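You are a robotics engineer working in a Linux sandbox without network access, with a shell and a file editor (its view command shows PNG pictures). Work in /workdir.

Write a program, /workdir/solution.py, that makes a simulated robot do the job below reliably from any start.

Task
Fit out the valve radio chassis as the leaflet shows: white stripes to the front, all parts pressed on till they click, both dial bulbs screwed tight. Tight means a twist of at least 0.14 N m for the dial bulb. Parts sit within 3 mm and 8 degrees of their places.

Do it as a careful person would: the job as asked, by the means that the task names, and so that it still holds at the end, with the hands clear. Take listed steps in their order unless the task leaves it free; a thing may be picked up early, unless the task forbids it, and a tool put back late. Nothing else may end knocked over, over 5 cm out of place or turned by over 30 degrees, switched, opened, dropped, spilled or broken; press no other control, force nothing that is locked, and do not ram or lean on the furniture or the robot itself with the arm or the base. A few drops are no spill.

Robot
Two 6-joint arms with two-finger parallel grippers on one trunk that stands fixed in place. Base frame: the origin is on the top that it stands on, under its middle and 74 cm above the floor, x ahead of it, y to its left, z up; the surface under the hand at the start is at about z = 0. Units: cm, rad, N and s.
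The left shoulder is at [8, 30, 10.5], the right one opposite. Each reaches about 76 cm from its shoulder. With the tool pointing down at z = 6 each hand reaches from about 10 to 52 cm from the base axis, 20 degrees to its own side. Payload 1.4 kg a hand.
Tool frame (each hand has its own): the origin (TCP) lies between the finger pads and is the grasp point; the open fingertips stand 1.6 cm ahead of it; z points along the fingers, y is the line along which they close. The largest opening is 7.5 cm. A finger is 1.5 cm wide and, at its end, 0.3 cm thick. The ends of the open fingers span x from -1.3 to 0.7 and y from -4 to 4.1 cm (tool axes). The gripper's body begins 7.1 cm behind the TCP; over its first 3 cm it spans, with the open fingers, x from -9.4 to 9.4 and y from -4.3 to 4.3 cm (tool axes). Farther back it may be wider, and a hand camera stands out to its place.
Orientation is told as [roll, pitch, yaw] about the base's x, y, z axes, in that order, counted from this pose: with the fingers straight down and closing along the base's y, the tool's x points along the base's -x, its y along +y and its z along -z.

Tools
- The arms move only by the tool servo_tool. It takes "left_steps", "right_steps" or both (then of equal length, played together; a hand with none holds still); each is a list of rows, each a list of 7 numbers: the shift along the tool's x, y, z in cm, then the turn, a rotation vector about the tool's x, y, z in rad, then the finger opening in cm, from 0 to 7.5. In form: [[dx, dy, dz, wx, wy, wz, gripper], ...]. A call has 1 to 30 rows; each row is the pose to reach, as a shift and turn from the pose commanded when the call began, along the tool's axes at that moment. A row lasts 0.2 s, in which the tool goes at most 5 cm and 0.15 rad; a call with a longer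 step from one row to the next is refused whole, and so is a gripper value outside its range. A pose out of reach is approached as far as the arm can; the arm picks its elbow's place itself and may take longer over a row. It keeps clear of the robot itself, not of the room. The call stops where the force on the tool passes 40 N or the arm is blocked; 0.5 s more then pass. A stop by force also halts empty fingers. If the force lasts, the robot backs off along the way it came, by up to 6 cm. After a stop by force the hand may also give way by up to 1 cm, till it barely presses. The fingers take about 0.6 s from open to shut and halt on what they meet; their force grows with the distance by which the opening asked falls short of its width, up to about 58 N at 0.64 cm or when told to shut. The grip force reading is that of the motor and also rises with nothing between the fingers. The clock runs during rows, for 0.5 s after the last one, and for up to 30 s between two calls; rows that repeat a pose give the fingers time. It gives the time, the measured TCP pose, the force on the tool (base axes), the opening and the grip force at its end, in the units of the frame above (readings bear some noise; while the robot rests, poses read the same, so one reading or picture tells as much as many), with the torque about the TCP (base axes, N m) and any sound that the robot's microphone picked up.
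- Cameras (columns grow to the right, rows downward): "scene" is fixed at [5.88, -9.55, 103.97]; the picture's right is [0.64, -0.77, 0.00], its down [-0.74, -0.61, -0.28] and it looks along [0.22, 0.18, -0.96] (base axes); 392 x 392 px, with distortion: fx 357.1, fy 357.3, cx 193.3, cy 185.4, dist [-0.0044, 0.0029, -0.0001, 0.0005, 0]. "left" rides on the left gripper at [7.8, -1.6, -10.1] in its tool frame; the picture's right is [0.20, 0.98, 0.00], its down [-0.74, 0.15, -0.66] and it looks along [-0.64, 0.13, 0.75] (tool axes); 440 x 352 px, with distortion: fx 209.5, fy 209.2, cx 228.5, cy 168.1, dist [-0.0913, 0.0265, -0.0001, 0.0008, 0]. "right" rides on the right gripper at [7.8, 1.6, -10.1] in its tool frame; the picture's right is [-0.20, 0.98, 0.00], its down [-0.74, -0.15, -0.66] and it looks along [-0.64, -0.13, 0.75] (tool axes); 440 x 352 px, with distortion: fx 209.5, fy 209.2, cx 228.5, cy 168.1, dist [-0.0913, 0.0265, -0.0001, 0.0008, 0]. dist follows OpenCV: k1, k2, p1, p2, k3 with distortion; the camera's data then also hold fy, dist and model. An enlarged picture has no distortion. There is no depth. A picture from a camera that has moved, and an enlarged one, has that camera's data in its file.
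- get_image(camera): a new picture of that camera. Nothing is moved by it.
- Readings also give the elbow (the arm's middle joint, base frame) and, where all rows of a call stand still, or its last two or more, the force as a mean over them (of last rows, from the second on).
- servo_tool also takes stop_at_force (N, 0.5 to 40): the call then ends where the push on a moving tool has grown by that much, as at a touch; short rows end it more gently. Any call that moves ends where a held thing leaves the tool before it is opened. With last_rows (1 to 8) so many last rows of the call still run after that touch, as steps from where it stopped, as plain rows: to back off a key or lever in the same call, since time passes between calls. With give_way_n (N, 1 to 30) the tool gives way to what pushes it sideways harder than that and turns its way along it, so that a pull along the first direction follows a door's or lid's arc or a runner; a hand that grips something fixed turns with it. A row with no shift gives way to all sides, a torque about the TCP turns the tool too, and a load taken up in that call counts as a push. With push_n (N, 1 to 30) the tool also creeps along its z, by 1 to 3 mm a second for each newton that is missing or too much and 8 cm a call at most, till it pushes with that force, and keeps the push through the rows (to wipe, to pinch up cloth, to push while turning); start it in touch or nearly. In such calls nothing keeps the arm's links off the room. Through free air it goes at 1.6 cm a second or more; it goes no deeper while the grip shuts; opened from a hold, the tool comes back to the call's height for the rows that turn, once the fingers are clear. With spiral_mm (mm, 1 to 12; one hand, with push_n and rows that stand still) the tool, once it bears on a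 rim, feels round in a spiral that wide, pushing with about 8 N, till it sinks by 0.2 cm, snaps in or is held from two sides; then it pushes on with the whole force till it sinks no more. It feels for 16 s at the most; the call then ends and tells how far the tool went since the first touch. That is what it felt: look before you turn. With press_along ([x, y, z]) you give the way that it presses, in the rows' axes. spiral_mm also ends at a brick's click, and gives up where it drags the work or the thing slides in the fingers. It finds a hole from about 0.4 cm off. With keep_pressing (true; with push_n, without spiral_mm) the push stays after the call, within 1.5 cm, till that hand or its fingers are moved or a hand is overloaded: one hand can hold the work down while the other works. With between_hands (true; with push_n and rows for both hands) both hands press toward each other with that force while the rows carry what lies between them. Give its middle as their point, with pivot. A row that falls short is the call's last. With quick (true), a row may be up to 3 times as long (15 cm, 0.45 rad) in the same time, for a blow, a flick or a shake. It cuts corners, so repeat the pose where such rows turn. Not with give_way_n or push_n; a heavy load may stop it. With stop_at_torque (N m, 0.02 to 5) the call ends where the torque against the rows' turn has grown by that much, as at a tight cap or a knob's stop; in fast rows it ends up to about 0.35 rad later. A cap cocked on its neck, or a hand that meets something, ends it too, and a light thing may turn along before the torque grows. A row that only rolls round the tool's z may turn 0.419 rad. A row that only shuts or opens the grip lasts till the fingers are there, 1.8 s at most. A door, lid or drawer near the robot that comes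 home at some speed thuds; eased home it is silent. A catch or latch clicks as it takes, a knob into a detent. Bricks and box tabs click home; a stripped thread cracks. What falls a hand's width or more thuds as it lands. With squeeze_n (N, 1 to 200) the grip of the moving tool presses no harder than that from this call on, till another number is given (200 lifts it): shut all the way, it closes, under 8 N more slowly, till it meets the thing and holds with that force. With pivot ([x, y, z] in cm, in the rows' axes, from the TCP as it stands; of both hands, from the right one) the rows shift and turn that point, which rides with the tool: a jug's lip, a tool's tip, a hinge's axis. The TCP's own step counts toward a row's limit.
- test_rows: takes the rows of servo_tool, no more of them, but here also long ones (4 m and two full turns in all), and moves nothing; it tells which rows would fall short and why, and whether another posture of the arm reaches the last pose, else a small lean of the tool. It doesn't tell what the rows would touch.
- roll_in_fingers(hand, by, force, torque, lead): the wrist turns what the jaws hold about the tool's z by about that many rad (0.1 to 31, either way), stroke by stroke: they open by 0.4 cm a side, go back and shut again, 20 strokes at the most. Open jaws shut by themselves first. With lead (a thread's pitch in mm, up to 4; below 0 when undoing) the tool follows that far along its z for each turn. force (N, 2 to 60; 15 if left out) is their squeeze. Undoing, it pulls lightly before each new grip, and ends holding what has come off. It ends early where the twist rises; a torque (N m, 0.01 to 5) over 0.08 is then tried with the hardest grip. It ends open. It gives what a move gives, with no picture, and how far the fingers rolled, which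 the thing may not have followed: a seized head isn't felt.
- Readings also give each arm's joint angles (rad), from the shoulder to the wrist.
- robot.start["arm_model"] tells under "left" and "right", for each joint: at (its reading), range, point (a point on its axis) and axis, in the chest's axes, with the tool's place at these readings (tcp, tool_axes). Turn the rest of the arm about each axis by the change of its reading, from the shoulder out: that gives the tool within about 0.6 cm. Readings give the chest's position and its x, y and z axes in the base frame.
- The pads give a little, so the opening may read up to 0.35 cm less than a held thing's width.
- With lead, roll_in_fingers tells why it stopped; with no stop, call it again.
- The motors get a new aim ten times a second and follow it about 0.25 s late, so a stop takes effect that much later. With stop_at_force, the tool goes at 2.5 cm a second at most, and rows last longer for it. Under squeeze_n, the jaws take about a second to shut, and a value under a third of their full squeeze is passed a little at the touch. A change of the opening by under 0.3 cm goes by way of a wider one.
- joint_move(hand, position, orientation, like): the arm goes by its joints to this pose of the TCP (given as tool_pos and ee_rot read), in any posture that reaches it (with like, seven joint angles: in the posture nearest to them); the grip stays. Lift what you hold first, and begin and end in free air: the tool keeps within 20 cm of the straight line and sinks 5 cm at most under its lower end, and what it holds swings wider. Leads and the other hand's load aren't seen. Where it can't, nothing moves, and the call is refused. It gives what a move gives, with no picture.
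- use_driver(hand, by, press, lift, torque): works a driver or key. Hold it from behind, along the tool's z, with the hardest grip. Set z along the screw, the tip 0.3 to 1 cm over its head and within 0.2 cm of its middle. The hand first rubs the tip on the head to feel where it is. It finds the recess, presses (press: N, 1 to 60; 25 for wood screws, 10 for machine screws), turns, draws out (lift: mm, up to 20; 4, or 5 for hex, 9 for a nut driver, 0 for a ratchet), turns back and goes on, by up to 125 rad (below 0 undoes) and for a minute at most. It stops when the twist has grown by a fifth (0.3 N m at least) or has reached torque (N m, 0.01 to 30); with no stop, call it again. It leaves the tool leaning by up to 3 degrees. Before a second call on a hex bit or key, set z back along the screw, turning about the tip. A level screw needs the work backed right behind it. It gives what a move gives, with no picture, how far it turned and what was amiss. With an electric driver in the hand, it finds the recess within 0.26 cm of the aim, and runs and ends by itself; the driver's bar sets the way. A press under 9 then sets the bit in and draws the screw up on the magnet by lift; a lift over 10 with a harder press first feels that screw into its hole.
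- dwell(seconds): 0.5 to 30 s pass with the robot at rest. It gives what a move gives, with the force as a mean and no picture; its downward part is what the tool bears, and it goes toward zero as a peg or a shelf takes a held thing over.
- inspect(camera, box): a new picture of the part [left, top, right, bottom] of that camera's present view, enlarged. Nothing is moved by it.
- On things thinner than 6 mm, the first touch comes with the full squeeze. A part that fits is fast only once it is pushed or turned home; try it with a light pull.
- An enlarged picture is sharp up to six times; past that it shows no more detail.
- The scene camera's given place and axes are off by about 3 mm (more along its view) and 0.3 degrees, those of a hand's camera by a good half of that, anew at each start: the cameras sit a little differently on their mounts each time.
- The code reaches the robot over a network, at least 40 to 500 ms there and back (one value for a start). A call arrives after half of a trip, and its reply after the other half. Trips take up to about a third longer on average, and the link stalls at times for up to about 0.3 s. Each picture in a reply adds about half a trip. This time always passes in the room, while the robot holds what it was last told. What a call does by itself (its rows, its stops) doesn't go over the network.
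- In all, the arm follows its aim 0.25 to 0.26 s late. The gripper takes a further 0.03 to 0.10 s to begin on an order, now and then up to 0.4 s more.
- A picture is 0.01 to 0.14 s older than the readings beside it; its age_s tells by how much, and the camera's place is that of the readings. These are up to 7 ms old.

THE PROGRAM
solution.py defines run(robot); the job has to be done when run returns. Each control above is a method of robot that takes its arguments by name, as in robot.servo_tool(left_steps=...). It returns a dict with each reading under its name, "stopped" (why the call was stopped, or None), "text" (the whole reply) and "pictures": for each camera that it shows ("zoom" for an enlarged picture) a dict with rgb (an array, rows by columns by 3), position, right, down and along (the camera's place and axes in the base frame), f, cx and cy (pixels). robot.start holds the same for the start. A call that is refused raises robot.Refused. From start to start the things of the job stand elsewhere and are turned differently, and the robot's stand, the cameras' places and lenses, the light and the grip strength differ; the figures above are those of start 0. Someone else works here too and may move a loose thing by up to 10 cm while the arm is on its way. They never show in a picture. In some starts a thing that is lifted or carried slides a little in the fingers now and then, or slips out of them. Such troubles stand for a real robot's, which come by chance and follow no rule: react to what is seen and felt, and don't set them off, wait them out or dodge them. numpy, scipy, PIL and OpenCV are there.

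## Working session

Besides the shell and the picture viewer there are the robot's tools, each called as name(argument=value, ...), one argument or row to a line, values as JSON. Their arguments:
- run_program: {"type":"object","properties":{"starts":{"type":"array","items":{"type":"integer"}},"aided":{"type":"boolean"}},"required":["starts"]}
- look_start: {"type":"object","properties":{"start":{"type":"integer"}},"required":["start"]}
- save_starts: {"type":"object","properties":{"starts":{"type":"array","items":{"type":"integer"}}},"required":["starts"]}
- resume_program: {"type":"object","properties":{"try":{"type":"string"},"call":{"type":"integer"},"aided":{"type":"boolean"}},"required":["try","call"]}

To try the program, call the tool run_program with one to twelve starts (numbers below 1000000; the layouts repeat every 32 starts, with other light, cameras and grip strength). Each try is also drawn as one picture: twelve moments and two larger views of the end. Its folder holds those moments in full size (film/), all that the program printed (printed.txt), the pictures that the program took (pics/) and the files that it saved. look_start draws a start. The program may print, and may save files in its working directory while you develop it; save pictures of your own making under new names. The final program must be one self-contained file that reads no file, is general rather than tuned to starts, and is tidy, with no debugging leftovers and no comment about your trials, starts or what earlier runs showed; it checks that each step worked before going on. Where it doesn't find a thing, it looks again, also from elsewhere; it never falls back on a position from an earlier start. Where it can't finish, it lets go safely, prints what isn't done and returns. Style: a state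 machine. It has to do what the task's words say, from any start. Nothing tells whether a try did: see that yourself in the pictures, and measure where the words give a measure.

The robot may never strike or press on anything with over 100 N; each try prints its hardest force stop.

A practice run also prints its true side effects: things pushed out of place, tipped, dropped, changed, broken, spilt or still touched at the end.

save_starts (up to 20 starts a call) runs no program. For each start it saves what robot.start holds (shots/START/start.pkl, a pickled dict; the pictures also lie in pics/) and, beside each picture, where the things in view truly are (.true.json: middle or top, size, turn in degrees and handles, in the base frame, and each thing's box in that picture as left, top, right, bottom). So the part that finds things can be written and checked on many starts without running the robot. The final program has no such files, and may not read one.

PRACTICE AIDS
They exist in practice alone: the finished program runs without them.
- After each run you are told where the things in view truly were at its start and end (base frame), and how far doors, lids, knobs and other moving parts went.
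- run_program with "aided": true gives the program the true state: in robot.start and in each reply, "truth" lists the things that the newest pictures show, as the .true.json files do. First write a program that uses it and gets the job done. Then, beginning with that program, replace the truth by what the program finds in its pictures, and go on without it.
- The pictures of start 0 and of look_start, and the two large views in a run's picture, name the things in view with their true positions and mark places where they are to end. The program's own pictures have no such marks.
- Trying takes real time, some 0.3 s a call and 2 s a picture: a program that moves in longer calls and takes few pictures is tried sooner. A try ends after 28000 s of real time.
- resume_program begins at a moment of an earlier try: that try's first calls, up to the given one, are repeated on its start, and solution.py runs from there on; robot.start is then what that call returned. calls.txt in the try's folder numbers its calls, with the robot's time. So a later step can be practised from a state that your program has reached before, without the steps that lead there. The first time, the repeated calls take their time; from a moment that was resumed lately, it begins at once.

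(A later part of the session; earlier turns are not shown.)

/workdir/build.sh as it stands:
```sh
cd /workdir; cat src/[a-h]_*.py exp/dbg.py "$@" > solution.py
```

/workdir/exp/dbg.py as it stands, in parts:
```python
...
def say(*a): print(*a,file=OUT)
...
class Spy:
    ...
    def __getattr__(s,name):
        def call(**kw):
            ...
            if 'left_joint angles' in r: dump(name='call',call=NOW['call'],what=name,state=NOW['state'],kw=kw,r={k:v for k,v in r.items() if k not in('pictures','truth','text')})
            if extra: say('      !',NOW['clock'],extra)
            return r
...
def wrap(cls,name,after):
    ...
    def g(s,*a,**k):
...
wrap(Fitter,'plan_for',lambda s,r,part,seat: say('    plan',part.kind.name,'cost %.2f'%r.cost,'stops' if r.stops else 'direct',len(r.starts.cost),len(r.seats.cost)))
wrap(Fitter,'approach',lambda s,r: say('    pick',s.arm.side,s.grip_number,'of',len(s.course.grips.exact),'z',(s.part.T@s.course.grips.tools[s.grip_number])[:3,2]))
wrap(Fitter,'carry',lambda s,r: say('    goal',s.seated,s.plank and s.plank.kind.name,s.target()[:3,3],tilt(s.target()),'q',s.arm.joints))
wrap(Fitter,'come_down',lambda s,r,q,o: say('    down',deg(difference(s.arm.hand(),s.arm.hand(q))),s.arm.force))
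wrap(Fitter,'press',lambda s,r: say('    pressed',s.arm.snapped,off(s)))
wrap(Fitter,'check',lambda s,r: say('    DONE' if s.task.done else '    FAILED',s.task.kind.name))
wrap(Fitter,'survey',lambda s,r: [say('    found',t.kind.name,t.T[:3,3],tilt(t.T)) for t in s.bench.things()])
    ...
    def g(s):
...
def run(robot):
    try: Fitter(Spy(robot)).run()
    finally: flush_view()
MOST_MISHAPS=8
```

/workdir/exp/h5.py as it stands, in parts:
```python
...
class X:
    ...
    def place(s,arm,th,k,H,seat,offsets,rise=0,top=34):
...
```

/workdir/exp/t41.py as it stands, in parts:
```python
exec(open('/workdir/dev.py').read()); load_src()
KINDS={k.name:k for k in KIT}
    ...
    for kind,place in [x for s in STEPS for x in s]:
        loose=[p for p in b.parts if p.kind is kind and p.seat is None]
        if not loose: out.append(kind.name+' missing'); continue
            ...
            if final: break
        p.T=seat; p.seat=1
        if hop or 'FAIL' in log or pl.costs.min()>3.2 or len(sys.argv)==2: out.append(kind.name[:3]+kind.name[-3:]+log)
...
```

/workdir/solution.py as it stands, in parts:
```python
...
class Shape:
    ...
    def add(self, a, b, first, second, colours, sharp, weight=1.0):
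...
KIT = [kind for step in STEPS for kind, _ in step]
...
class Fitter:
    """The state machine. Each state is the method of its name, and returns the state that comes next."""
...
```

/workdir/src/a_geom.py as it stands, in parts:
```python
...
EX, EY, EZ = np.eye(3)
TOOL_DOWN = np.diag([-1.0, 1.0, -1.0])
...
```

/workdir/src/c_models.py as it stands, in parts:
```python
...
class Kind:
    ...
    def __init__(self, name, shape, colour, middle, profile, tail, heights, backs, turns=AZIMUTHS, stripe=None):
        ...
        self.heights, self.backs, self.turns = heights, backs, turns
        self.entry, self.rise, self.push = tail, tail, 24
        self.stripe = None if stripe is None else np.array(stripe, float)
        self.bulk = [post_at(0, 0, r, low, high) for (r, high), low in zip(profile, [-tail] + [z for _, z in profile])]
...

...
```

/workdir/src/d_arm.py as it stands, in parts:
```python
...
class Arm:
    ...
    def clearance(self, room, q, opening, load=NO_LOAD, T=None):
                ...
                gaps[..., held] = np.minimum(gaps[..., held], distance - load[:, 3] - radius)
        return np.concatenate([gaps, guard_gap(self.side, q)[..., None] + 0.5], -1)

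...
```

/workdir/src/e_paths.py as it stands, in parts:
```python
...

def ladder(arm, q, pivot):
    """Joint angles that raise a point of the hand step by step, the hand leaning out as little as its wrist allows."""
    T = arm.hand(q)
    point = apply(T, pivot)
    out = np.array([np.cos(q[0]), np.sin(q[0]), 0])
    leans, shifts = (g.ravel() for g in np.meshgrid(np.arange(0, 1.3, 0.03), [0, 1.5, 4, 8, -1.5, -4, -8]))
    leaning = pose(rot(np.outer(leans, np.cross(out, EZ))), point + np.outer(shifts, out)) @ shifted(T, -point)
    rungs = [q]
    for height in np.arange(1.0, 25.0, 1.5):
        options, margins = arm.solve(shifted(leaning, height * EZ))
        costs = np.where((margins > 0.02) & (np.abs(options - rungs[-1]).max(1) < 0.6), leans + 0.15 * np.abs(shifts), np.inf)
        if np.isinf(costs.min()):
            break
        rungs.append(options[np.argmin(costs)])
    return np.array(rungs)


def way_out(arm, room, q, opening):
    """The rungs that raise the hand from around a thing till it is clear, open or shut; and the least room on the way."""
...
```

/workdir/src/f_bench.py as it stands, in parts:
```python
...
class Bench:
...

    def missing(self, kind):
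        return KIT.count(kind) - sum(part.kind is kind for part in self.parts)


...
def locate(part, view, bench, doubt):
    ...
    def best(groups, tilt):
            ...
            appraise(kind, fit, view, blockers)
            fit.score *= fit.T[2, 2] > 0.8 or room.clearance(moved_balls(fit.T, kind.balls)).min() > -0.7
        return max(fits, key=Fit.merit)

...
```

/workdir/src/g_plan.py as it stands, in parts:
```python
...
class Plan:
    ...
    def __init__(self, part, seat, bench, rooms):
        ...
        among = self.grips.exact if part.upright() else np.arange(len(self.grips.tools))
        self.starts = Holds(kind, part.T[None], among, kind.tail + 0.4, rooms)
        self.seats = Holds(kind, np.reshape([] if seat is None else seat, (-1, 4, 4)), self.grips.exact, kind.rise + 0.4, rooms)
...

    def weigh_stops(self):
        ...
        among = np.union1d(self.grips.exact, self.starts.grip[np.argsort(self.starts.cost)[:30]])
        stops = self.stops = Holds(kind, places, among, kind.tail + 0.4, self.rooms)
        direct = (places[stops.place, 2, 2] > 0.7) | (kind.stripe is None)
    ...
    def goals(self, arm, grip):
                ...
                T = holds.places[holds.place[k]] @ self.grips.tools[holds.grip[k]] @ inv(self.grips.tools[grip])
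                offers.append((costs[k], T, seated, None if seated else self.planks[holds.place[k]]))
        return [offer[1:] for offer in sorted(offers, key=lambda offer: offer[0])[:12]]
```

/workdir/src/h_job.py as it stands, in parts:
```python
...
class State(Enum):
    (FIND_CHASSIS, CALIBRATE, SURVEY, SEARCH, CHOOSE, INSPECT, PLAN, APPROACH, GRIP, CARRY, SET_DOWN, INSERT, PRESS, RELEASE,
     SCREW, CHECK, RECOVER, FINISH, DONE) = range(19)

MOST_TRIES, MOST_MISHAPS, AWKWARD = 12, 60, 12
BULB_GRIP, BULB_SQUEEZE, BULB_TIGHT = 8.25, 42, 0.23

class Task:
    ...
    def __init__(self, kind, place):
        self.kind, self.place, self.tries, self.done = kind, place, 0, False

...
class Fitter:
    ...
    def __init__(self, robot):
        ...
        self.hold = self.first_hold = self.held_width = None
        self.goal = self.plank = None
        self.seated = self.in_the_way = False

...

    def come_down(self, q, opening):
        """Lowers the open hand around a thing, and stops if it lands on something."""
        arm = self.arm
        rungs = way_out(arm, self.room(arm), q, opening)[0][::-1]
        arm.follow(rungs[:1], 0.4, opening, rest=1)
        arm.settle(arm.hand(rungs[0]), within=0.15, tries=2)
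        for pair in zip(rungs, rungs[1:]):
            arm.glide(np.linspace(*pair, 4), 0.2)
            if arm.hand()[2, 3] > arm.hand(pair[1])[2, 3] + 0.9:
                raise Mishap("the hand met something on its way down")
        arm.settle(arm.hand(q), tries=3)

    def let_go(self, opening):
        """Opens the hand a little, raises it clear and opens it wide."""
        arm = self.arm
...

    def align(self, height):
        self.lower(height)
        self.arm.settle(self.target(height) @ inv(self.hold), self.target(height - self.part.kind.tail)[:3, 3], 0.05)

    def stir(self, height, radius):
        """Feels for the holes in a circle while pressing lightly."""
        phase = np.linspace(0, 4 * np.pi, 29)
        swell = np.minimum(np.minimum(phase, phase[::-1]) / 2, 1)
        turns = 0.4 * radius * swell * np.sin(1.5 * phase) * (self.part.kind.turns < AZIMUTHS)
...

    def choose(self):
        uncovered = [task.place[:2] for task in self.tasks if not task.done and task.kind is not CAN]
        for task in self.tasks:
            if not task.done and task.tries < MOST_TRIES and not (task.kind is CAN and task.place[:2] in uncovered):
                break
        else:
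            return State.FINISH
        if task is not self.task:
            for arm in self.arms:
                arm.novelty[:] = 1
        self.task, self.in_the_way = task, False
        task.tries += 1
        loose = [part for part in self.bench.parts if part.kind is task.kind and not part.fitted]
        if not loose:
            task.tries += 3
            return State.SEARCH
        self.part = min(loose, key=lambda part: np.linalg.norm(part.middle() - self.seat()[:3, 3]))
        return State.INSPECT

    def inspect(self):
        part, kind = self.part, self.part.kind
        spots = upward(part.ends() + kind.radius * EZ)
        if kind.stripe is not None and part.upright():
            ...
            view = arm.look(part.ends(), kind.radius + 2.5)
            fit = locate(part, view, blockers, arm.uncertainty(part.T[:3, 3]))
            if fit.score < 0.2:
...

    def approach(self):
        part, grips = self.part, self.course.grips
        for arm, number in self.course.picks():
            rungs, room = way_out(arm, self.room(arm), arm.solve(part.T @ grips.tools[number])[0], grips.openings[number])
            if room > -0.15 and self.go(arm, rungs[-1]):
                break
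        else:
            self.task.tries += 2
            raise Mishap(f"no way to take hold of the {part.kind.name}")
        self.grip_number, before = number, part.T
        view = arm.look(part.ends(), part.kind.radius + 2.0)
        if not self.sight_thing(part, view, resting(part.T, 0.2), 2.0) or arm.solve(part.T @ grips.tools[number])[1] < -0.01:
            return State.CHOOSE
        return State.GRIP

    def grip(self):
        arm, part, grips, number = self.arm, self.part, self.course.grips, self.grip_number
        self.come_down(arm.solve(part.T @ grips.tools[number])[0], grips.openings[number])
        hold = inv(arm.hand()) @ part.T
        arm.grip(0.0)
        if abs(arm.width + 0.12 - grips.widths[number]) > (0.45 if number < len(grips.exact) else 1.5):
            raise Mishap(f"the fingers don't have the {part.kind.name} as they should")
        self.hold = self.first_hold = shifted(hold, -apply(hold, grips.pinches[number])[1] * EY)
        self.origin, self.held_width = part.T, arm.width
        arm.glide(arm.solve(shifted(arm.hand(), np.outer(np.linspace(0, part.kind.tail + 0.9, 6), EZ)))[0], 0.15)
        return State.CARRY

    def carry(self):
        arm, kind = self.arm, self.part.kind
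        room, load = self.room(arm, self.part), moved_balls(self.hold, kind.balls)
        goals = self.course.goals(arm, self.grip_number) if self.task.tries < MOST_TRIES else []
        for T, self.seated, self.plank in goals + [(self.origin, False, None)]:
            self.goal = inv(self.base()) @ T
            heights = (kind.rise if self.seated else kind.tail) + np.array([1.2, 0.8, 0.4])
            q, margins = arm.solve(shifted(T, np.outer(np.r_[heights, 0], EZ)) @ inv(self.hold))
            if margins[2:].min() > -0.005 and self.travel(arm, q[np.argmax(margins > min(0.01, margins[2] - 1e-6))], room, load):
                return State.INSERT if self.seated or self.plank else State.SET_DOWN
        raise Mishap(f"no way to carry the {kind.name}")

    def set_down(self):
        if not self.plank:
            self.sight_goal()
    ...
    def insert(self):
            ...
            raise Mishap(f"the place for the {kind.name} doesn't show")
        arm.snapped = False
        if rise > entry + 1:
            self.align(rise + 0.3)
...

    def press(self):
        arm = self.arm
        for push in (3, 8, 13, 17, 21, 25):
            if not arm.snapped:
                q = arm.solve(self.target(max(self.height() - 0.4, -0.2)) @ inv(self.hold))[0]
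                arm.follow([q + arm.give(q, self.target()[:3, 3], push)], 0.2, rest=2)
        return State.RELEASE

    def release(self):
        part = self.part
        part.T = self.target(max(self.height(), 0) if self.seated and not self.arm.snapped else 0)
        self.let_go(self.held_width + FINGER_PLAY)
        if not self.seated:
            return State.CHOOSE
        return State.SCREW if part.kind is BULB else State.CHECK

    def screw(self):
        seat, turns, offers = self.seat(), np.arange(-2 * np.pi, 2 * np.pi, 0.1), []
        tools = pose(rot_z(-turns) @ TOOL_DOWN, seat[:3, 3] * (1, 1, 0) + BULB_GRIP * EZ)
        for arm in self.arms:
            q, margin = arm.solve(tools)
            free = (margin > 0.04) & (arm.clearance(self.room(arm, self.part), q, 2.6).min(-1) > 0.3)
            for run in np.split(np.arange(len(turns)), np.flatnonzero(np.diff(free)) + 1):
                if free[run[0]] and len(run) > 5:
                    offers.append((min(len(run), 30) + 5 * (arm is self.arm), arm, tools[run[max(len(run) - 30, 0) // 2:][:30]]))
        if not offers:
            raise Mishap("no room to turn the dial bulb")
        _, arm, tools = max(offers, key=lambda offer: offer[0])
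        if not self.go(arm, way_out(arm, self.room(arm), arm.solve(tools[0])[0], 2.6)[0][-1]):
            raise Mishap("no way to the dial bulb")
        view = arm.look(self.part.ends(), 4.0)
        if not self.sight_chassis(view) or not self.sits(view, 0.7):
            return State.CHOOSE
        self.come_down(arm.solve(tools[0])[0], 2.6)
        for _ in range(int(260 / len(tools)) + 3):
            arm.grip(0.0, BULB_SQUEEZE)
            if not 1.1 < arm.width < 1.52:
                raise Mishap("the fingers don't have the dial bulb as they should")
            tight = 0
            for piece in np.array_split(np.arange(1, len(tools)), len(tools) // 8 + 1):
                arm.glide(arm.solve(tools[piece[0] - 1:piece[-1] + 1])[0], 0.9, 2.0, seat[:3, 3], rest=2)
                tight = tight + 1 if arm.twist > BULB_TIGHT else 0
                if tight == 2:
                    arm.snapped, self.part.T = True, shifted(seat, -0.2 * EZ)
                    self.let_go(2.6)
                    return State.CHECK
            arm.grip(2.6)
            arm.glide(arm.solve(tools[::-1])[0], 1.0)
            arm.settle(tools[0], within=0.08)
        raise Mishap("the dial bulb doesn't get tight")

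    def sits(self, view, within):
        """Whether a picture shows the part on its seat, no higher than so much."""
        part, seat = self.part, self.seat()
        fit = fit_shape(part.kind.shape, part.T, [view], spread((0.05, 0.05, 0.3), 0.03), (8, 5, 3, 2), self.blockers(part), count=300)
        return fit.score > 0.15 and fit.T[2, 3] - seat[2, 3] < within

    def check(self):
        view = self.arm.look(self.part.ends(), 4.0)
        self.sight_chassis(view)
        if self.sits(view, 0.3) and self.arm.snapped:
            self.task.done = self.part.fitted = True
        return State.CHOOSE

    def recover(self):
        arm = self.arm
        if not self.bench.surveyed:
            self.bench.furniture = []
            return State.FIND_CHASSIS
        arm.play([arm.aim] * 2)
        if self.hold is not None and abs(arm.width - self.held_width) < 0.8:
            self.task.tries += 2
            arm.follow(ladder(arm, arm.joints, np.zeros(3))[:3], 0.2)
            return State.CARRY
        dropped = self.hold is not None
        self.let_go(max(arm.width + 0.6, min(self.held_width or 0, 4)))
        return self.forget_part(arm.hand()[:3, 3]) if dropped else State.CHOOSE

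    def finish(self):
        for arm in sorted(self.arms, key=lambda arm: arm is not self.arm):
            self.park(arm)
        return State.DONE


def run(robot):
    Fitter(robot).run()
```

```bash
cd /workdir && cat > sub.py <<'EOF'
def sub(path, old, new, count=1):
    path = path if '/' in path else [f for f in __import__('glob').glob('/workdir/src/*.py') if f.split('/')[-1].startswith(path)][0]
    s=open(path).read()
    assert s.count(old)>=1, (path, old)
    assert count!=1 or s.count(old)==1, ('many',path, old)
    open(path,'w').write(s.replace(old,new))
def redo(path, name, new):
    "replaces the def of that name"
    import re,glob
    path=[f for f in glob.glob('/workdir/src/*.py') if f.split('/')[-1].startswith(path)][0]
    s=open(path).read(); m=list(re.finditer(r'^( *)def %s\('%name,s,re.M)); assert len(m)==1,(name,len(m)); m=m[0]
    e=re.compile(r'\n\n+(?= {0,%d}\S)'%len(m.group(1))).search(s,m.start()); end=e.start() if e else len(s.rstrip('\n'))
    open(path,'w').write(s[:m.start()]+new.strip('\n')+s[end:])
EOF
python - <<'EOF'
import sys; sys.path.insert(0,'/workdir')
from sub import *
sub('f','.min() > -0.7','.min() > -0.55')
sub('d','guard_gap(self.side, q)[..., None] + 0.5]','guard_gap(self.side, q)[..., None] + 0.4]')
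redo('e','ladder','''
def ladder(arm, q, pivot):
    """Joint angles that raise a point of the hand step by step, the hand leaning out as little as its wrist and body allow."""
    T = arm.hand(q)
    point = apply(T, pivot)
    out = np.array([np.cos(q[0]), np.sin(q[0]), 0])
    leans, shifts = (g.ravel() for g in np.meshgrid(np.arange(0, 1.3, 0.03), [0, 1.5, 4, 8, -1.5, -4, -8]))
    leaning = pose(rot(np.outer(leans, np.cross(out, EZ))), point + np.outer(shifts, out)) @ shifted(T, -point)
    rungs, guard = [q], guard_gap(arm.side, q)
    for height in np.arange(1.0, 25.0, 1.5):
        options, margins = arm.solve(shifted(leaning, height * EZ))
        good = np.flatnonzero((margins > 0.02) & (np.abs(options - rungs[-1]).max(1) < 0.6))
        if not len(good):
            break
        tight = np.maximum(min(guard + 0.1 * height - 0.3, 1.2) - guard_gap(arm.side, options[good]), 0)
        rungs.append(options[good[np.argmin((leans + 0.15 * np.abs(shifts))[good] + tight)]])
    return np.array(rungs)
''')
sub('g','''        self.starts = Holds(kind, part.T[None], among, kind.tail + 0.4, rooms)''','''        self.starts = Holds(kind, part.T[None], among, kind.lift, rooms)''')
sub('g','''Holds(kind, places, among, kind.tail + 0.4, self.rooms)''','''Holds(kind, places, among, kind.lift, self.rooms)''')
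sub('c','''        self.entry, self.rise, self.push = tail, tail, 24
''','''        self.entry, self.rise, self.lift, self.push = tail, tail, max(tail + 0.4, 1.3), 24
''')
sub('h','''        self.kind, self.place, self.tries, self.done = kind, place, 0, False''','''        self.kind, self.place, self.tries, self.part, self.done = kind, place, 0, None, False''')
redo('h','come_down','''
    def come_down(self, q, opening):
        """Lowers the open hand around a thing, and stops if it lands on something."""
        arm = self.arm
        rungs = way_out(arm, self.room(arm), q, opening)[0][::-1]
        arm.follow(rungs[:1], 0.4, opening, rest=1)
        arm.settle(arm.hand(rungs[0]), within=0.15, tries=2)
        halts = sorted({0, *range(max(len(rungs) - 4, 0), len(rungs))})
        for first, last in zip(halts, halts[1:]):
            arm.glide(dense(rungs[first:last + 1], 0.018), 0.22)
            if arm.hand()[2, 3] > arm.hand(rungs[last])[2, 3] + 0.9:
                raise Mishap("the hand met something on its way down")
        arm.settle(arm.hand(q), tries=3)
''')
redo('h','align','''
    def align(self, height):
        arm, tip = self.arm, self.target(height - self.part.kind.tail)[:3, 3]
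        self.lower(height)
        arm.settle(self.target(height) @ inv(self.hold), tip, 0.05)
        if np.linalg.norm(apply(arm.hand() @ self.hold, -self.part.kind.tail * EZ)[:2] - tip[:2]) > 0.5:
            raise Mishap(f"the {self.part.kind.name} can't be brought over its place")
''')
redo('h','choose','''
    def choose(self):
        uncovered = [task.place[:2] for task in self.tasks if not task.done and task.kind is not CAN]
        for task in self.tasks:
            if not task.done and task.tries < MOST_TRIES and not (task.kind is CAN and task.place[:2] in uncovered):
                break
        else:
            return State.FINISH
        if task is not self.task:
            for arm in self.arms:
                arm.novelty[:], arm.troubles = 1, []
        self.task, self.part, self.in_the_way = task, task.part, False
        task.tries += 1
        if task.part:
            return State.SCREW
        loose = [part for part in self.bench.parts if part.kind is task.kind and not part.fitted]
        if not loose:
            task.tries += 3
            return State.SEARCH
        self.part = min(loose, key=lambda part: np.linalg.norm(part.middle() - self.seat()[:3, 3]))
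        return State.INSPECT
''')
sub('h','fit = locate(part, view, blockers, arm.uncertainty(part.T[:3, 3]))','fit = locate(part, view, self.bench, arm.uncertainty(part.T[:3, 3]))')
redo('h','approach','''
    def approach(self):
        part, grips = self.part, self.course.grips
        for arm, number in self.course.picks():
            q = arm.solve(part.T @ grips.tools[number])[0]
            rungs, room = way_out(arm, self.room(arm), q, grips.openings[number])
            goals = (arm.solve(T @ grips.tools[number])[0] for T, _, _ in self.course.goals(arm, number)[:3])
            if room > -0.15 and arm.allowed(q) and any(map(arm.allowed, goals)) and self.go(arm, rungs[-1]):
                break
        else:
            self.task.tries += 1
            raise Mishap(f"no way to take hold of the {part.kind.name}")
        self.grip_number, self.posture = number, q
        view = arm.look(part.ends(), part.kind.radius + 2.0)
        if not self.sight_thing(part, view, resting(part.T, 0.2), 2.0) or arm.solve(part.T @ grips.tools[number])[1] < -0.01:
            arm.troubles.append(q)
            return State.CHOOSE
        return State.GRIP
''')
redo('h','grip','''
    def grip(self):
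        arm, part, grips, number = self.arm, self.part, self.course.grips, self.grip_number
        self.come_down(arm.solve(part.T @ grips.tools[number])[0], grips.openings[number])
        low, lift = arm.hand(), part.kind.lift + 0.2
        arm.grip(0.0)
        self.origin, self.held_width = part.T, arm.width
        if abs(arm.width + 0.12 - grips.widths[number]) > (0.45 if number < len(grips.exact) else 1.5):
            raise Mishap(f"the fingers don't have the {part.kind.name} as they should")
        arm.glide(arm.solve(shifted(low, np.outer(np.linspace(0, lift, 6), EZ)))[0], 0.15, rest=1)
        if arm.hand()[2, 3] - low[2, 3] < 0.5 * lift:
            raise Mishap(f"the {part.kind.name} doesn't come up")
        hold = inv(low) @ part.T
        self.hold = self.first_hold = shifted(hold, -apply(hold, grips.pinches[number])[1] * EY)
        self.setbacks = 0
        return State.CARRY
''')
redo('h','carry','''
    def carry(self):
        arm, kind = self.arm, self.part.kind
        room, load = self.room(arm, self.part), moved_balls(self.hold, kind.balls)
        goals = self.course.goals(arm, self.grip_number) if self.setbacks < 2 and self.task.tries < MOST_TRIES else []
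        for T, self.seated, self.plank in goals + [(self.origin, False, self.bench.plank_under(kind, self.origin))]:
            self.goal = inv(self.base()) @ T
            heights = (kind.rise if self.seated else kind.tail) + np.array([1.2, 0.8, 0.4])
            q, margins = arm.solve(shifted(T, np.outer(np.r_[heights, 0], EZ)) @ inv(self.hold))
            above, self.posture = q[np.argmax(margins > min(0.01, margins[2] - 1e-6))], q[-1]
            if margins[2:].min() > -0.005 and arm.allowed(q[-1]) and self.travel(arm, above, room, load):
                return State.INSERT if self.seated or self.plank else State.SET_DOWN
        raise Mishap(f"no way to carry the {kind.name}")
''')
sub('f','''    def missing(self, kind):''','''    def plank_under(self, kind, T):
        """The plank in whose holes a part sits at this pose, if it does."""
        sits = T[2, 2] > 0.8 and abs(T[2, 3] - BOARD_TOP) < 0.6
        return next((thing for thing in self.furniture if sits and thing.kind is kind.holes[0]), None)

    def missing(self, kind):''')
redo('h','press','''
    def press(self):
        arm = self.arm
        for push in np.arange(4, self.part.kind.push + 1, 4):
            if not arm.snapped:
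                q = arm.solve(self.target(max(self.height() - 0.4, -0.2)) @ inv(self.hold))[0]
                arm.follow([q + arm.give(q, self.target()[:3, 3], push)], 0.2, rest=2)
        return State.RELEASE
''')
redo('h','release','''
    def release(self):
        part = self.part
        part.T = self.target(max(self.height(), 0) if self.seated and not self.arm.snapped else 0)
        if self.seated and part.kind is BULB:
            self.task.part, part.fitted = part, True
        elif self.seated and self.arm.snapped and self.height() < 0.4:
            self.task.done = part.fitted = True
        self.let_go(self.held_width + FINGER_PLAY)
        return State.CHECK if self.seated and part.kind is not BULB else State.CHOOSE
''')
redo('h','screw','''
    def screw(self):
        seat, turns, offers = self.seat(), np.arange(-2 * np.pi, 2 * np.pi, 0.1), []
        tools = pose(rot_z(-turns) @ TOOL_DOWN, seat[:3, 3] * (1, 1, 0) + BULB_GRIP * EZ)
        for arm in self.arms:
            q, margin = arm.solve(tools)
            gaps = arm.clearance(self.room(arm, self.part), q, 2.6)
            free = (margin > 0.04) & (gaps.min(-1) > 0.3) & (gaps[:, -1] > 1.1)
            for run in np.split(np.arange(len(turns)), np.flatnonzero(np.diff(free)) + 1):
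                if free[run[0]] and len(run) > 5:
                    stroke = run[max(len(run) - 30, 0) // 2:][:30]
                    offers.append((len(stroke) + 5 * (arm is self.arm) - 5 * arm.shyness(q[stroke[0]]), arm, tools[stroke]))
        if not offers:
            raise Mishap("no room to turn the dial bulb")
        _, arm, tools = max(offers, key=lambda offer: offer[0])
        self.posture = arm.solve(tools[0])[0]
        if not self.go(arm, way_out(arm, self.room(arm), self.posture, 2.6)[0][-1]):
            raise Mishap("no way to the dial bulb")
        view = arm.look(self.part.ends(), 4.5)
        self.sight_chassis(view)
        if not self.sits(view, 0.7):
            self.task.part, self.part.fitted = None, False
            return State.CHOOSE
        self.come_down(arm.solve(tools[0])[0], 2.6)
        twists, tight = [0.05], False
        for _ in range(int(260 / len(tools)) + 4):
            arm.grip(0.0, BULB_SQUEEZE)
            if not 1.1 < arm.width < 1.52:
                raise Mishap("the fingers don't have the dial bulb as they should")
            stroke = tools[:12] if tight else tools
            arm.glide(arm.solve(stroke)[0], 0.95, 2.0, seat[:3, 3], rest=1)
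            was_tight, tight = tight, arm.twist > np.median(twists) + BULB_TIGHT
            if was_tight and tight:
                self.task.done, self.part.T = True, shifted(seat, -0.2 * EZ)
                self.let_go(2.6)
                return State.CHOOSE
            twists += [arm.twist] * (not tight)
            arm.grip(2.6)
            arm.glide(arm.solve(stroke[::-1])[0], 1.0)
            arm.settle(tools[0], within=0.1, tries=2)
        raise Mishap("the dial bulb doesn't get tight")
''')
sub('h','BULB_GRIP, BULB_SQUEEZE, BULB_TIGHT = 8.25, 42, 0.23','BULB_GRIP, BULB_SQUEEZE, BULB_TIGHT = 8.25, 45, 0.15')
redo('h','check','''
    def check(self):
        if not self.task.done:
            view = self.arm.look(self.part.ends(), 4.5)
            self.sight_chassis(view)
            self.task.done = self.part.fitted = bool(self.arm.snapped and self.sits(view, 0.3))
        if not self.task.done:
            self.arm.troubles.append(self.posture)
        return State.CHOOSE
''')
redo('h','recover','''
    def recover(self):
        arm = self.arm
        if not self.bench.surveyed:
            self.bench.furniture = []
            return State.FIND_CHASSIS
        if self.posture is not None:
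            arm.troubles.append(self.posture)
        arm.play([arm.aim] * 2)
        if self.hold is not None and abs(arm.width - self.held_width) < 0.8:
            self.setbacks += 1
            if self.seated and arm.snapped:
                return State.RELEASE
            if self.setbacks > 4:
                return State.PUT_BY
            arm.follow(ladder(arm, arm.joints, np.zeros(3))[:3], 0.2)
            self.course = Plan(self.part, self.course.seat, self.bench, self.course.rooms) if self.setbacks == 1 and False else self.course
            return State.CARRY
        dropped = self.hold is not None
        if arm.opening < 7.4:
            self.let_go(max(arm.width + 0.6, min(self.held_width or 0, 4)))
        elif not arm.aim_known:
            arm.follow(ladder(arm, arm.joints, np.zeros(3))[:4], 0.2)
            arm.renew_aim()
        return self.forget_part(arm.hand()[:3, 3]) if dropped else State.CHOOSE

    def put_by(self):
        """Lowers a part that can't be carried anywhere onto what is under it."""
        arm = self.arm
        for _ in range(40):
            lower = shifted(arm.hand(), -0.8 * EZ)
            arm.glide(arm.solve(blend(arm.hand(), lower, np.linspace(0, 1, 3)))[0], 0.1, rest=1)
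            if arm.hand()[2, 3] > lower[2, 3] + 0.5:
                break
        self.part.T = arm.hand() @ self.hold
        self.let_go(self.held_width + FINGER_PLAY)
        return State.CHOOSE
''')
sub('h','''            self.course = Plan(self.part, self.course.seat, self.bench, self.course.rooms) if self.setbacks == 1 and False else self.course
''','')
sub('h','''SCREW, CHECK, RECOVER, FINISH, DONE) = range(19)''','''SCREW, CHECK, RECOVER, PUT_BY, FINISH, DONE) = range(20)''')
sub('h','''        self.goal = self.plank = None
''','''        self.goal = self.plank = self.posture = None
        self.setbacks = 0
''')
redo('h','finish','''
    def finish(self):
        if self.hold is not None:
            self.put_by()
        for arm in sorted(self.arms, key=lambda arm: arm is not self.arm):
            self.park(arm)
        return State.DONE
''')
sub('h','''        self.setbacks = 0
        return State.CARRY''','''        self.setbacks, arm.snapped = 0, False
        return State.CARRY''')
sub('h','''        arm.snapped = False
        if rise > entry + 1:''','''        if rise > entry + 1:''')
sub('g','''                offers.append((costs[k], T, seated, None if seated else self.planks[holds.place[k]]))''','''                shyness = arm.shyness(arm.solve(T @ self.grips.tools[grip])[0]) if arm.troubles else 0
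                offers.append((costs[k] + shyness, T, seated, None if seated else self.planks[holds.place[k]]))''')
EOF
sed -i 's/p.seat is None/not p.fitted/; s/p.T=seat; p.seat=1/p.T=seat; p.fitted=True/' exp/t41.py; (python exp/t41.py 0 1 2 3 4 5 6 7 8 > tmp/o1.txt 2>&1 &  python exp/t41.py 9 10 12 13 14 15 16 17 18 > tmp/o2.txt 2>&1; wait); cat tmp/o1.txt tmp/o2.txt | cut -c1-700
```

```text
0 | 24s | oraock [r rough-104 c13.4>1,-15] [r -48 c6.4>slot35,-11] [l -20 c1.4] | creock [r -90 c6.1>-2,-13] [l -55 c3.0] | captor [l -90 c5.6>1,47] [l -55 c2.5] | captor [l 90 c5.8>12,5] [l 48 c2.7] | yeloil [r -40 c3.3>12,-12] [l 0 c0.3]
1 | 15s | oraock [l 55 c8.0>15,61] [l 48 c3.8] | creock [l 90 c5.2>13,13] [l -55 c2.9] | captor [l rough-114 c8.5>2,43] [l -55 c2.5]
2 | 13s | oraock [l -110 c6.4>14,10] [l -70 c2.8] | creock [l 90 c8.9>1,11] [l -48 c5.4>slot35,20] [l 0 c0.5] | captor [l -110 c6.1>3,16] [l -55 c2.5]
3 | 18s | oraock [r -110 c9.7>3,-16] [r -48 c6.4>slot35,-11] [l -20 c1.4] | creock [r 70 c9.0>13,-11] [r -48 c5.7>slot35,-18] [r 0 c0.5] | captor [l rough87 c8.2>-6,12] [l -55 c2.7] | clear valve missing
4 | 15s | oraock [r 90 c6.3>0,-12] [l -48 c3.4] | creock [r -90 c7.7>0,-17] [r -48 c5.5>slot29,-23] [r 0 c0.5] | captor [l rough86 c7.6>5,14] [l -55 c2.5] | captor [l 90 c5.5>11,11] [l -55 c2.6] | clear valve missing
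5 | 15s | oraock [l -48 c7.4>slot33,-12] [l 0 c1.2] | creock [r 90 c5.3>11,12] [l -55 c2.9] | captor [l 90 c5.1>13,-6] [l 44 c2.5] | captor [l 70 c6.5>13,-6] [l 44 c2.8]
6 | 14s | oraock [r rough-95 c10.9>-3,-9] [l -55 c3.1] | creock [l rough-82 c12.9>8,63] [l -48 c4.3] | captor [l -90 c6.1>-4,45] [l -55 c2.6]
7 | 29s | oraock [r -90 c8.6>0,-17] [r -48 c6.4>slot34,-10] [l -20 c1.4] | creock [r 90 c5.8>1,-11] [l -48 c3.6] | captor [l 55 c3.3] | captor [l rough-99 c8.3>3,15] [l -55 c2.6] | greoil [r rough94 c10.6>13,-1] [r 44 c4.2>2,11] [l 0 c0.2]
8 | 18s | oraock [r rough90 c12.2>-3,-14] [r -48 c6.2>slot35,-5] [l -10 c1.1] | creock [r rough-124 c10.9>-1,-14] [r -55 c3.4] | captor [l 44 c4.7] | greoil [r -30 c2.7>12,12] [l 0 c0.2]
9 | 21s | oraock [r 90 c8.8>-4,-14] [r -48 c6.4>slot35,-10] [l -20 c1.4] | creock [r -90 c7.6>-2,-14] [l -55 c3.3] | captor [l -110 c6.1>4,43] [l -55 c2.5] | captor [l rough86 c6.9>13,-7] [l 44 c2.6]
10 | 14s | oraock [l -90 c5.2>7,11] [l -70 c2.8] | creock [l -90 c5.1>7,11] [l -70 c2.8] | captor [l 90 c5.1>7,69] [l 44 c2.5] | captor [l 90 c5.2>7,69] [l 44 c2.5]
12 | 20s | oraock [l rough91 c11.5>5,16] [l -48 c6.0>slot34,-5] [l -10 c0.9] | creock [r 90 c5.2>1,-12] [r -55 c2.9] | captor [l -110 c6.3>1,43] [l -55 c2.6] | captor [l -90 c5.4>3,44] [l -55 c2.6] | greoil [r -30 c2.8>12,-4] [l 0 c0.3]
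13 | 17s | oraock [l -70 c10.2>1,14] [l -48 c6.4>slot35,-10] [l -20 c1.4] | creock [l -90 c5.5>1,15] [l -55 c3.2] | captor [l 90 c5.1>12,-7] [l 48 c2.6] | captor [r -90 c5.2>13,-7] [l 44 c2.5] | clear valve missing
14 | 6s | dial bulb missing | brown knob missing | black knob missing | oraock [l 90 c4.9>-3,64] [l 55 c2.7] | cream block missing | captor [l 90 c5.1>-4,67] [l 44 c2.5] | capacitor missing | purple coil missing | yellow coil missing | black valve missing | clear valve missing | screening can missing
15 | 17s | oraock [r rough-116 c17.8>9,6] [l -48 c8.5>slot30,-12] [l 30 c3.2] | creock [r 70 c9.2>4,-13] [r -48 c5.7>slot30,-12] [r 0 c0.6] | captor [l -90 c6.2>-1,41] [l -55 c2.5]
16 | 21s | oraock [l rough87 c13.6>-2,15] [r -48 c7.3>slot36,-18] [r -40 c2.2] | creock [l 70 c9.2>7,15] [l -48 c5.6>slot36,-18] [r 0 c0.5] | captor [l -90 c5.3>2,17] [l -55 c2.5] | captor [l rough-124 c9.0>5,45] [l -55 c2.6]
17 | 12s | orange block missing | creock [r 55 c9.8>15,-10] [r -48 c5.8>slot35,-0] [l 0 c0.6] | captor [l 55 c3.7]
18 | 14s | oraock [l -90 c7.9>1,58] [l -55 c3.0] | creock [l 70 c8.1>6,66] [l -48 c4.9] | captor [l -90 c5.4>5,14] [l -55 c2.7]
```

```bash
cd /workdir && python - <<'EOF'
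import sys; sys.path.insert(0,'/workdir')
from sub import *
sub('exp/dbg.py','''    try: Fitter(Spy(robot)).run()''','''    f=Fitter(Spy(robot)); import os; n=int(os.getcwd().split('start')[-1])
    if n in ONLY: f.tasks=[t for t in f.tasks if any(w in t.kind.name for w in ONLY[n].split())]
    try: f.run()''')
sub('exp/dbg.py','MOST_MISHAPS=8','''MOST_MISHAPS=10; ONLY={}
wrap(Arm,'allowed',lambda s,r,q: say('    allowed',r,'%.1f'%guard_gap(s.side,q),q) if guard_gap(s.side,q)<=1 else 0)
wrap(Fitter,'release',lambda s,r: say('    DONE',s.task.kind.name) if s.task.done else 0)
wrap(Fitter,'screw',lambda s,r: say('    DONE',s.task.kind.name) if s.task.done else 0)
wrap(Fitter,'grip',lambda s,r: say('    lifted F',s.arm.force))
wrap(Fitter,'search',lambda s,r: say('    missing',[k.name for k in set(KIT) if s.bench.missing(k)]))''')
sub('exp/dbg.py','''wrap(Fitter,'check',lambda s,r: say('    DONE' if s.task.done else '    FAILED',s.task.kind.name))''','''wrap(Fitter,'check',lambda s,r: s.task.done or say('    FAILED',s.task.kind.name))''')
sub('exp/dbg.py','''if extra: say(''','''extra=extra and [l for l in extra if 'joints allow' not in l]
            if extra: say(''')
EOF
cat > exp/x.py <<'EOF'

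ONLY={**dict.fromkeys((1,3,5,6,9,10),'block capacitor knob'),**dict.fromkeys((0,2,4,7,8,12),'coil valve can')}
EOF
sh build.sh exp/x.py; cat exp/fake.py | head -20; python -m pyflakes solution.py 2>&1 | head; python -c "import ast;ast.parse(open('solution.py').read())"
```

```text
"""A kinematic stand-in, to catch plain errors before a try."""
import pickle,json,sys,os
src=open('/workdir/solution.py').read(); os.makedirs('/workdir/tmp/fake',exist_ok=True); os.chdir('/workdir/tmp/fake'); exec(src)
class Fake:
    class Refused(Exception): pass
    def __init__(s,n):
        s.start=pickle.load(open(f'/workdir/shots/{n}/start.pkl','rb')); s.start['truth']=json.load(open(f'/workdir/shots/{n}/pics/000_scene.true.json'))['things']
        s.T={k:pose_from_reading(k,s.start) for k in('left','right')}; s.w={'left':7.5,'right':7.5}; s.t=0
    def reply(s):
        r=dict(clock=round(s.t,1),stopped=None,text='',pictures={})
        for k,T in s.T.items():
            q=inverse(k,T)[0]; g=-1 if k=='left' else 1
            r.update({k+'_tool_pos':T[:3,3],k+'_ee_rot':Rotation.from_matrix(T[:3,:3]@TOOL_DOWN).as_euler('xyz'),k+'_force':[0,0,0],k+'_torque':[0,0,0],k+'_gripper_width':s.w[k],k+'_gripper_force':0,k+'_joint angles':[g*q[0],q[1],0,q[2],q[3],g*q[4]+np.pi/2,g*q[5]]})
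        return r
    def servo_tool(s,left_steps=None,right_steps=None,**kw):
        for k,rows in(('left',left_steps),('right',right_steps)):
            if rows:
                assert len(rows)<=30; T0=s.T[k]
                for r in rows:
                    T=T0@pose(rot(r[3:6]),r[:3]); d,a=apart(T,s.T[k]); assert d<5 and a<.15,(d,a); s.T[k]=T; s.t+=.2
python3.13: No module named pyflakes
```

```bash
cd /workdir && cat > lint.py <<'EOF'
import ast,builtins,sys,re,dis,types
src=open(sys.argv[1] if len(sys.argv)>1 else 'solution.py').read(); code=compile(src,'s','exec'); t=ast.parse(src)
stored=set(dir(builtins)); loads=set(); 
def walk(c):
    for i in dis.get_instructions(c):
        if i.opname in('STORE_NAME','STORE_GLOBAL'): stored.add(i.argval)
        if i.opname in('LOAD_GLOBAL','LOAD_NAME'): loads.add(i.argval)
    for k in c.co_consts:
        if isinstance(k,types.CodeType): walk(k)
walk(code); print('undefined',loads-stored)
attrs={n.attr for n in ast.walk(t) if isinstance(n,ast.Attribute) and isinstance(n.ctx,ast.Store)}|stored
used={n.attr for n in ast.walk(t) if isinstance(n,ast.Attribute) and isinstance(n.ctx,ast.Load)}
own={n.attr for n in ast.walk(t) if isinstance(n,ast.Attribute) and isinstance(n.ctx,ast.Load) and ((isinstance(n.value,ast.Name) and n.value.id in('self','arm','part','kind','task','bench','State','grips','view','fit')) or (isinstance(n.value,ast.Attribute) and n.value.attr in('arm','part','kind','task','bench','course')))}
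print('unknown attrs',own-attrs)
print('unused',sorted((attrs-set(dir(builtins)))-used-loads-{'__init__','__module__','__qualname__','__doc__','__firstlineno__','__static_attributes__','run'}))
print('long lines',[i+1 for i,l in enumerate(src.split('\n')) if len(l)>140][:40])
EOF
cat src/[a-h]_*.py > tmp/clean.py; python lint.py tmp/clean.py
```

```text
undefined set()
unknown attrs set()
unused ['__add__', 'apart', 'approach', 'calibrate', 'carry', 'check', 'choose', 'find_chassis', 'finish', 'force', 'insert', 'plan', 'press', 'recover', 'release', 'screw', 'search', 'set_down', 'survey', 'wrap']
long lines [681, 901, 1544]
```

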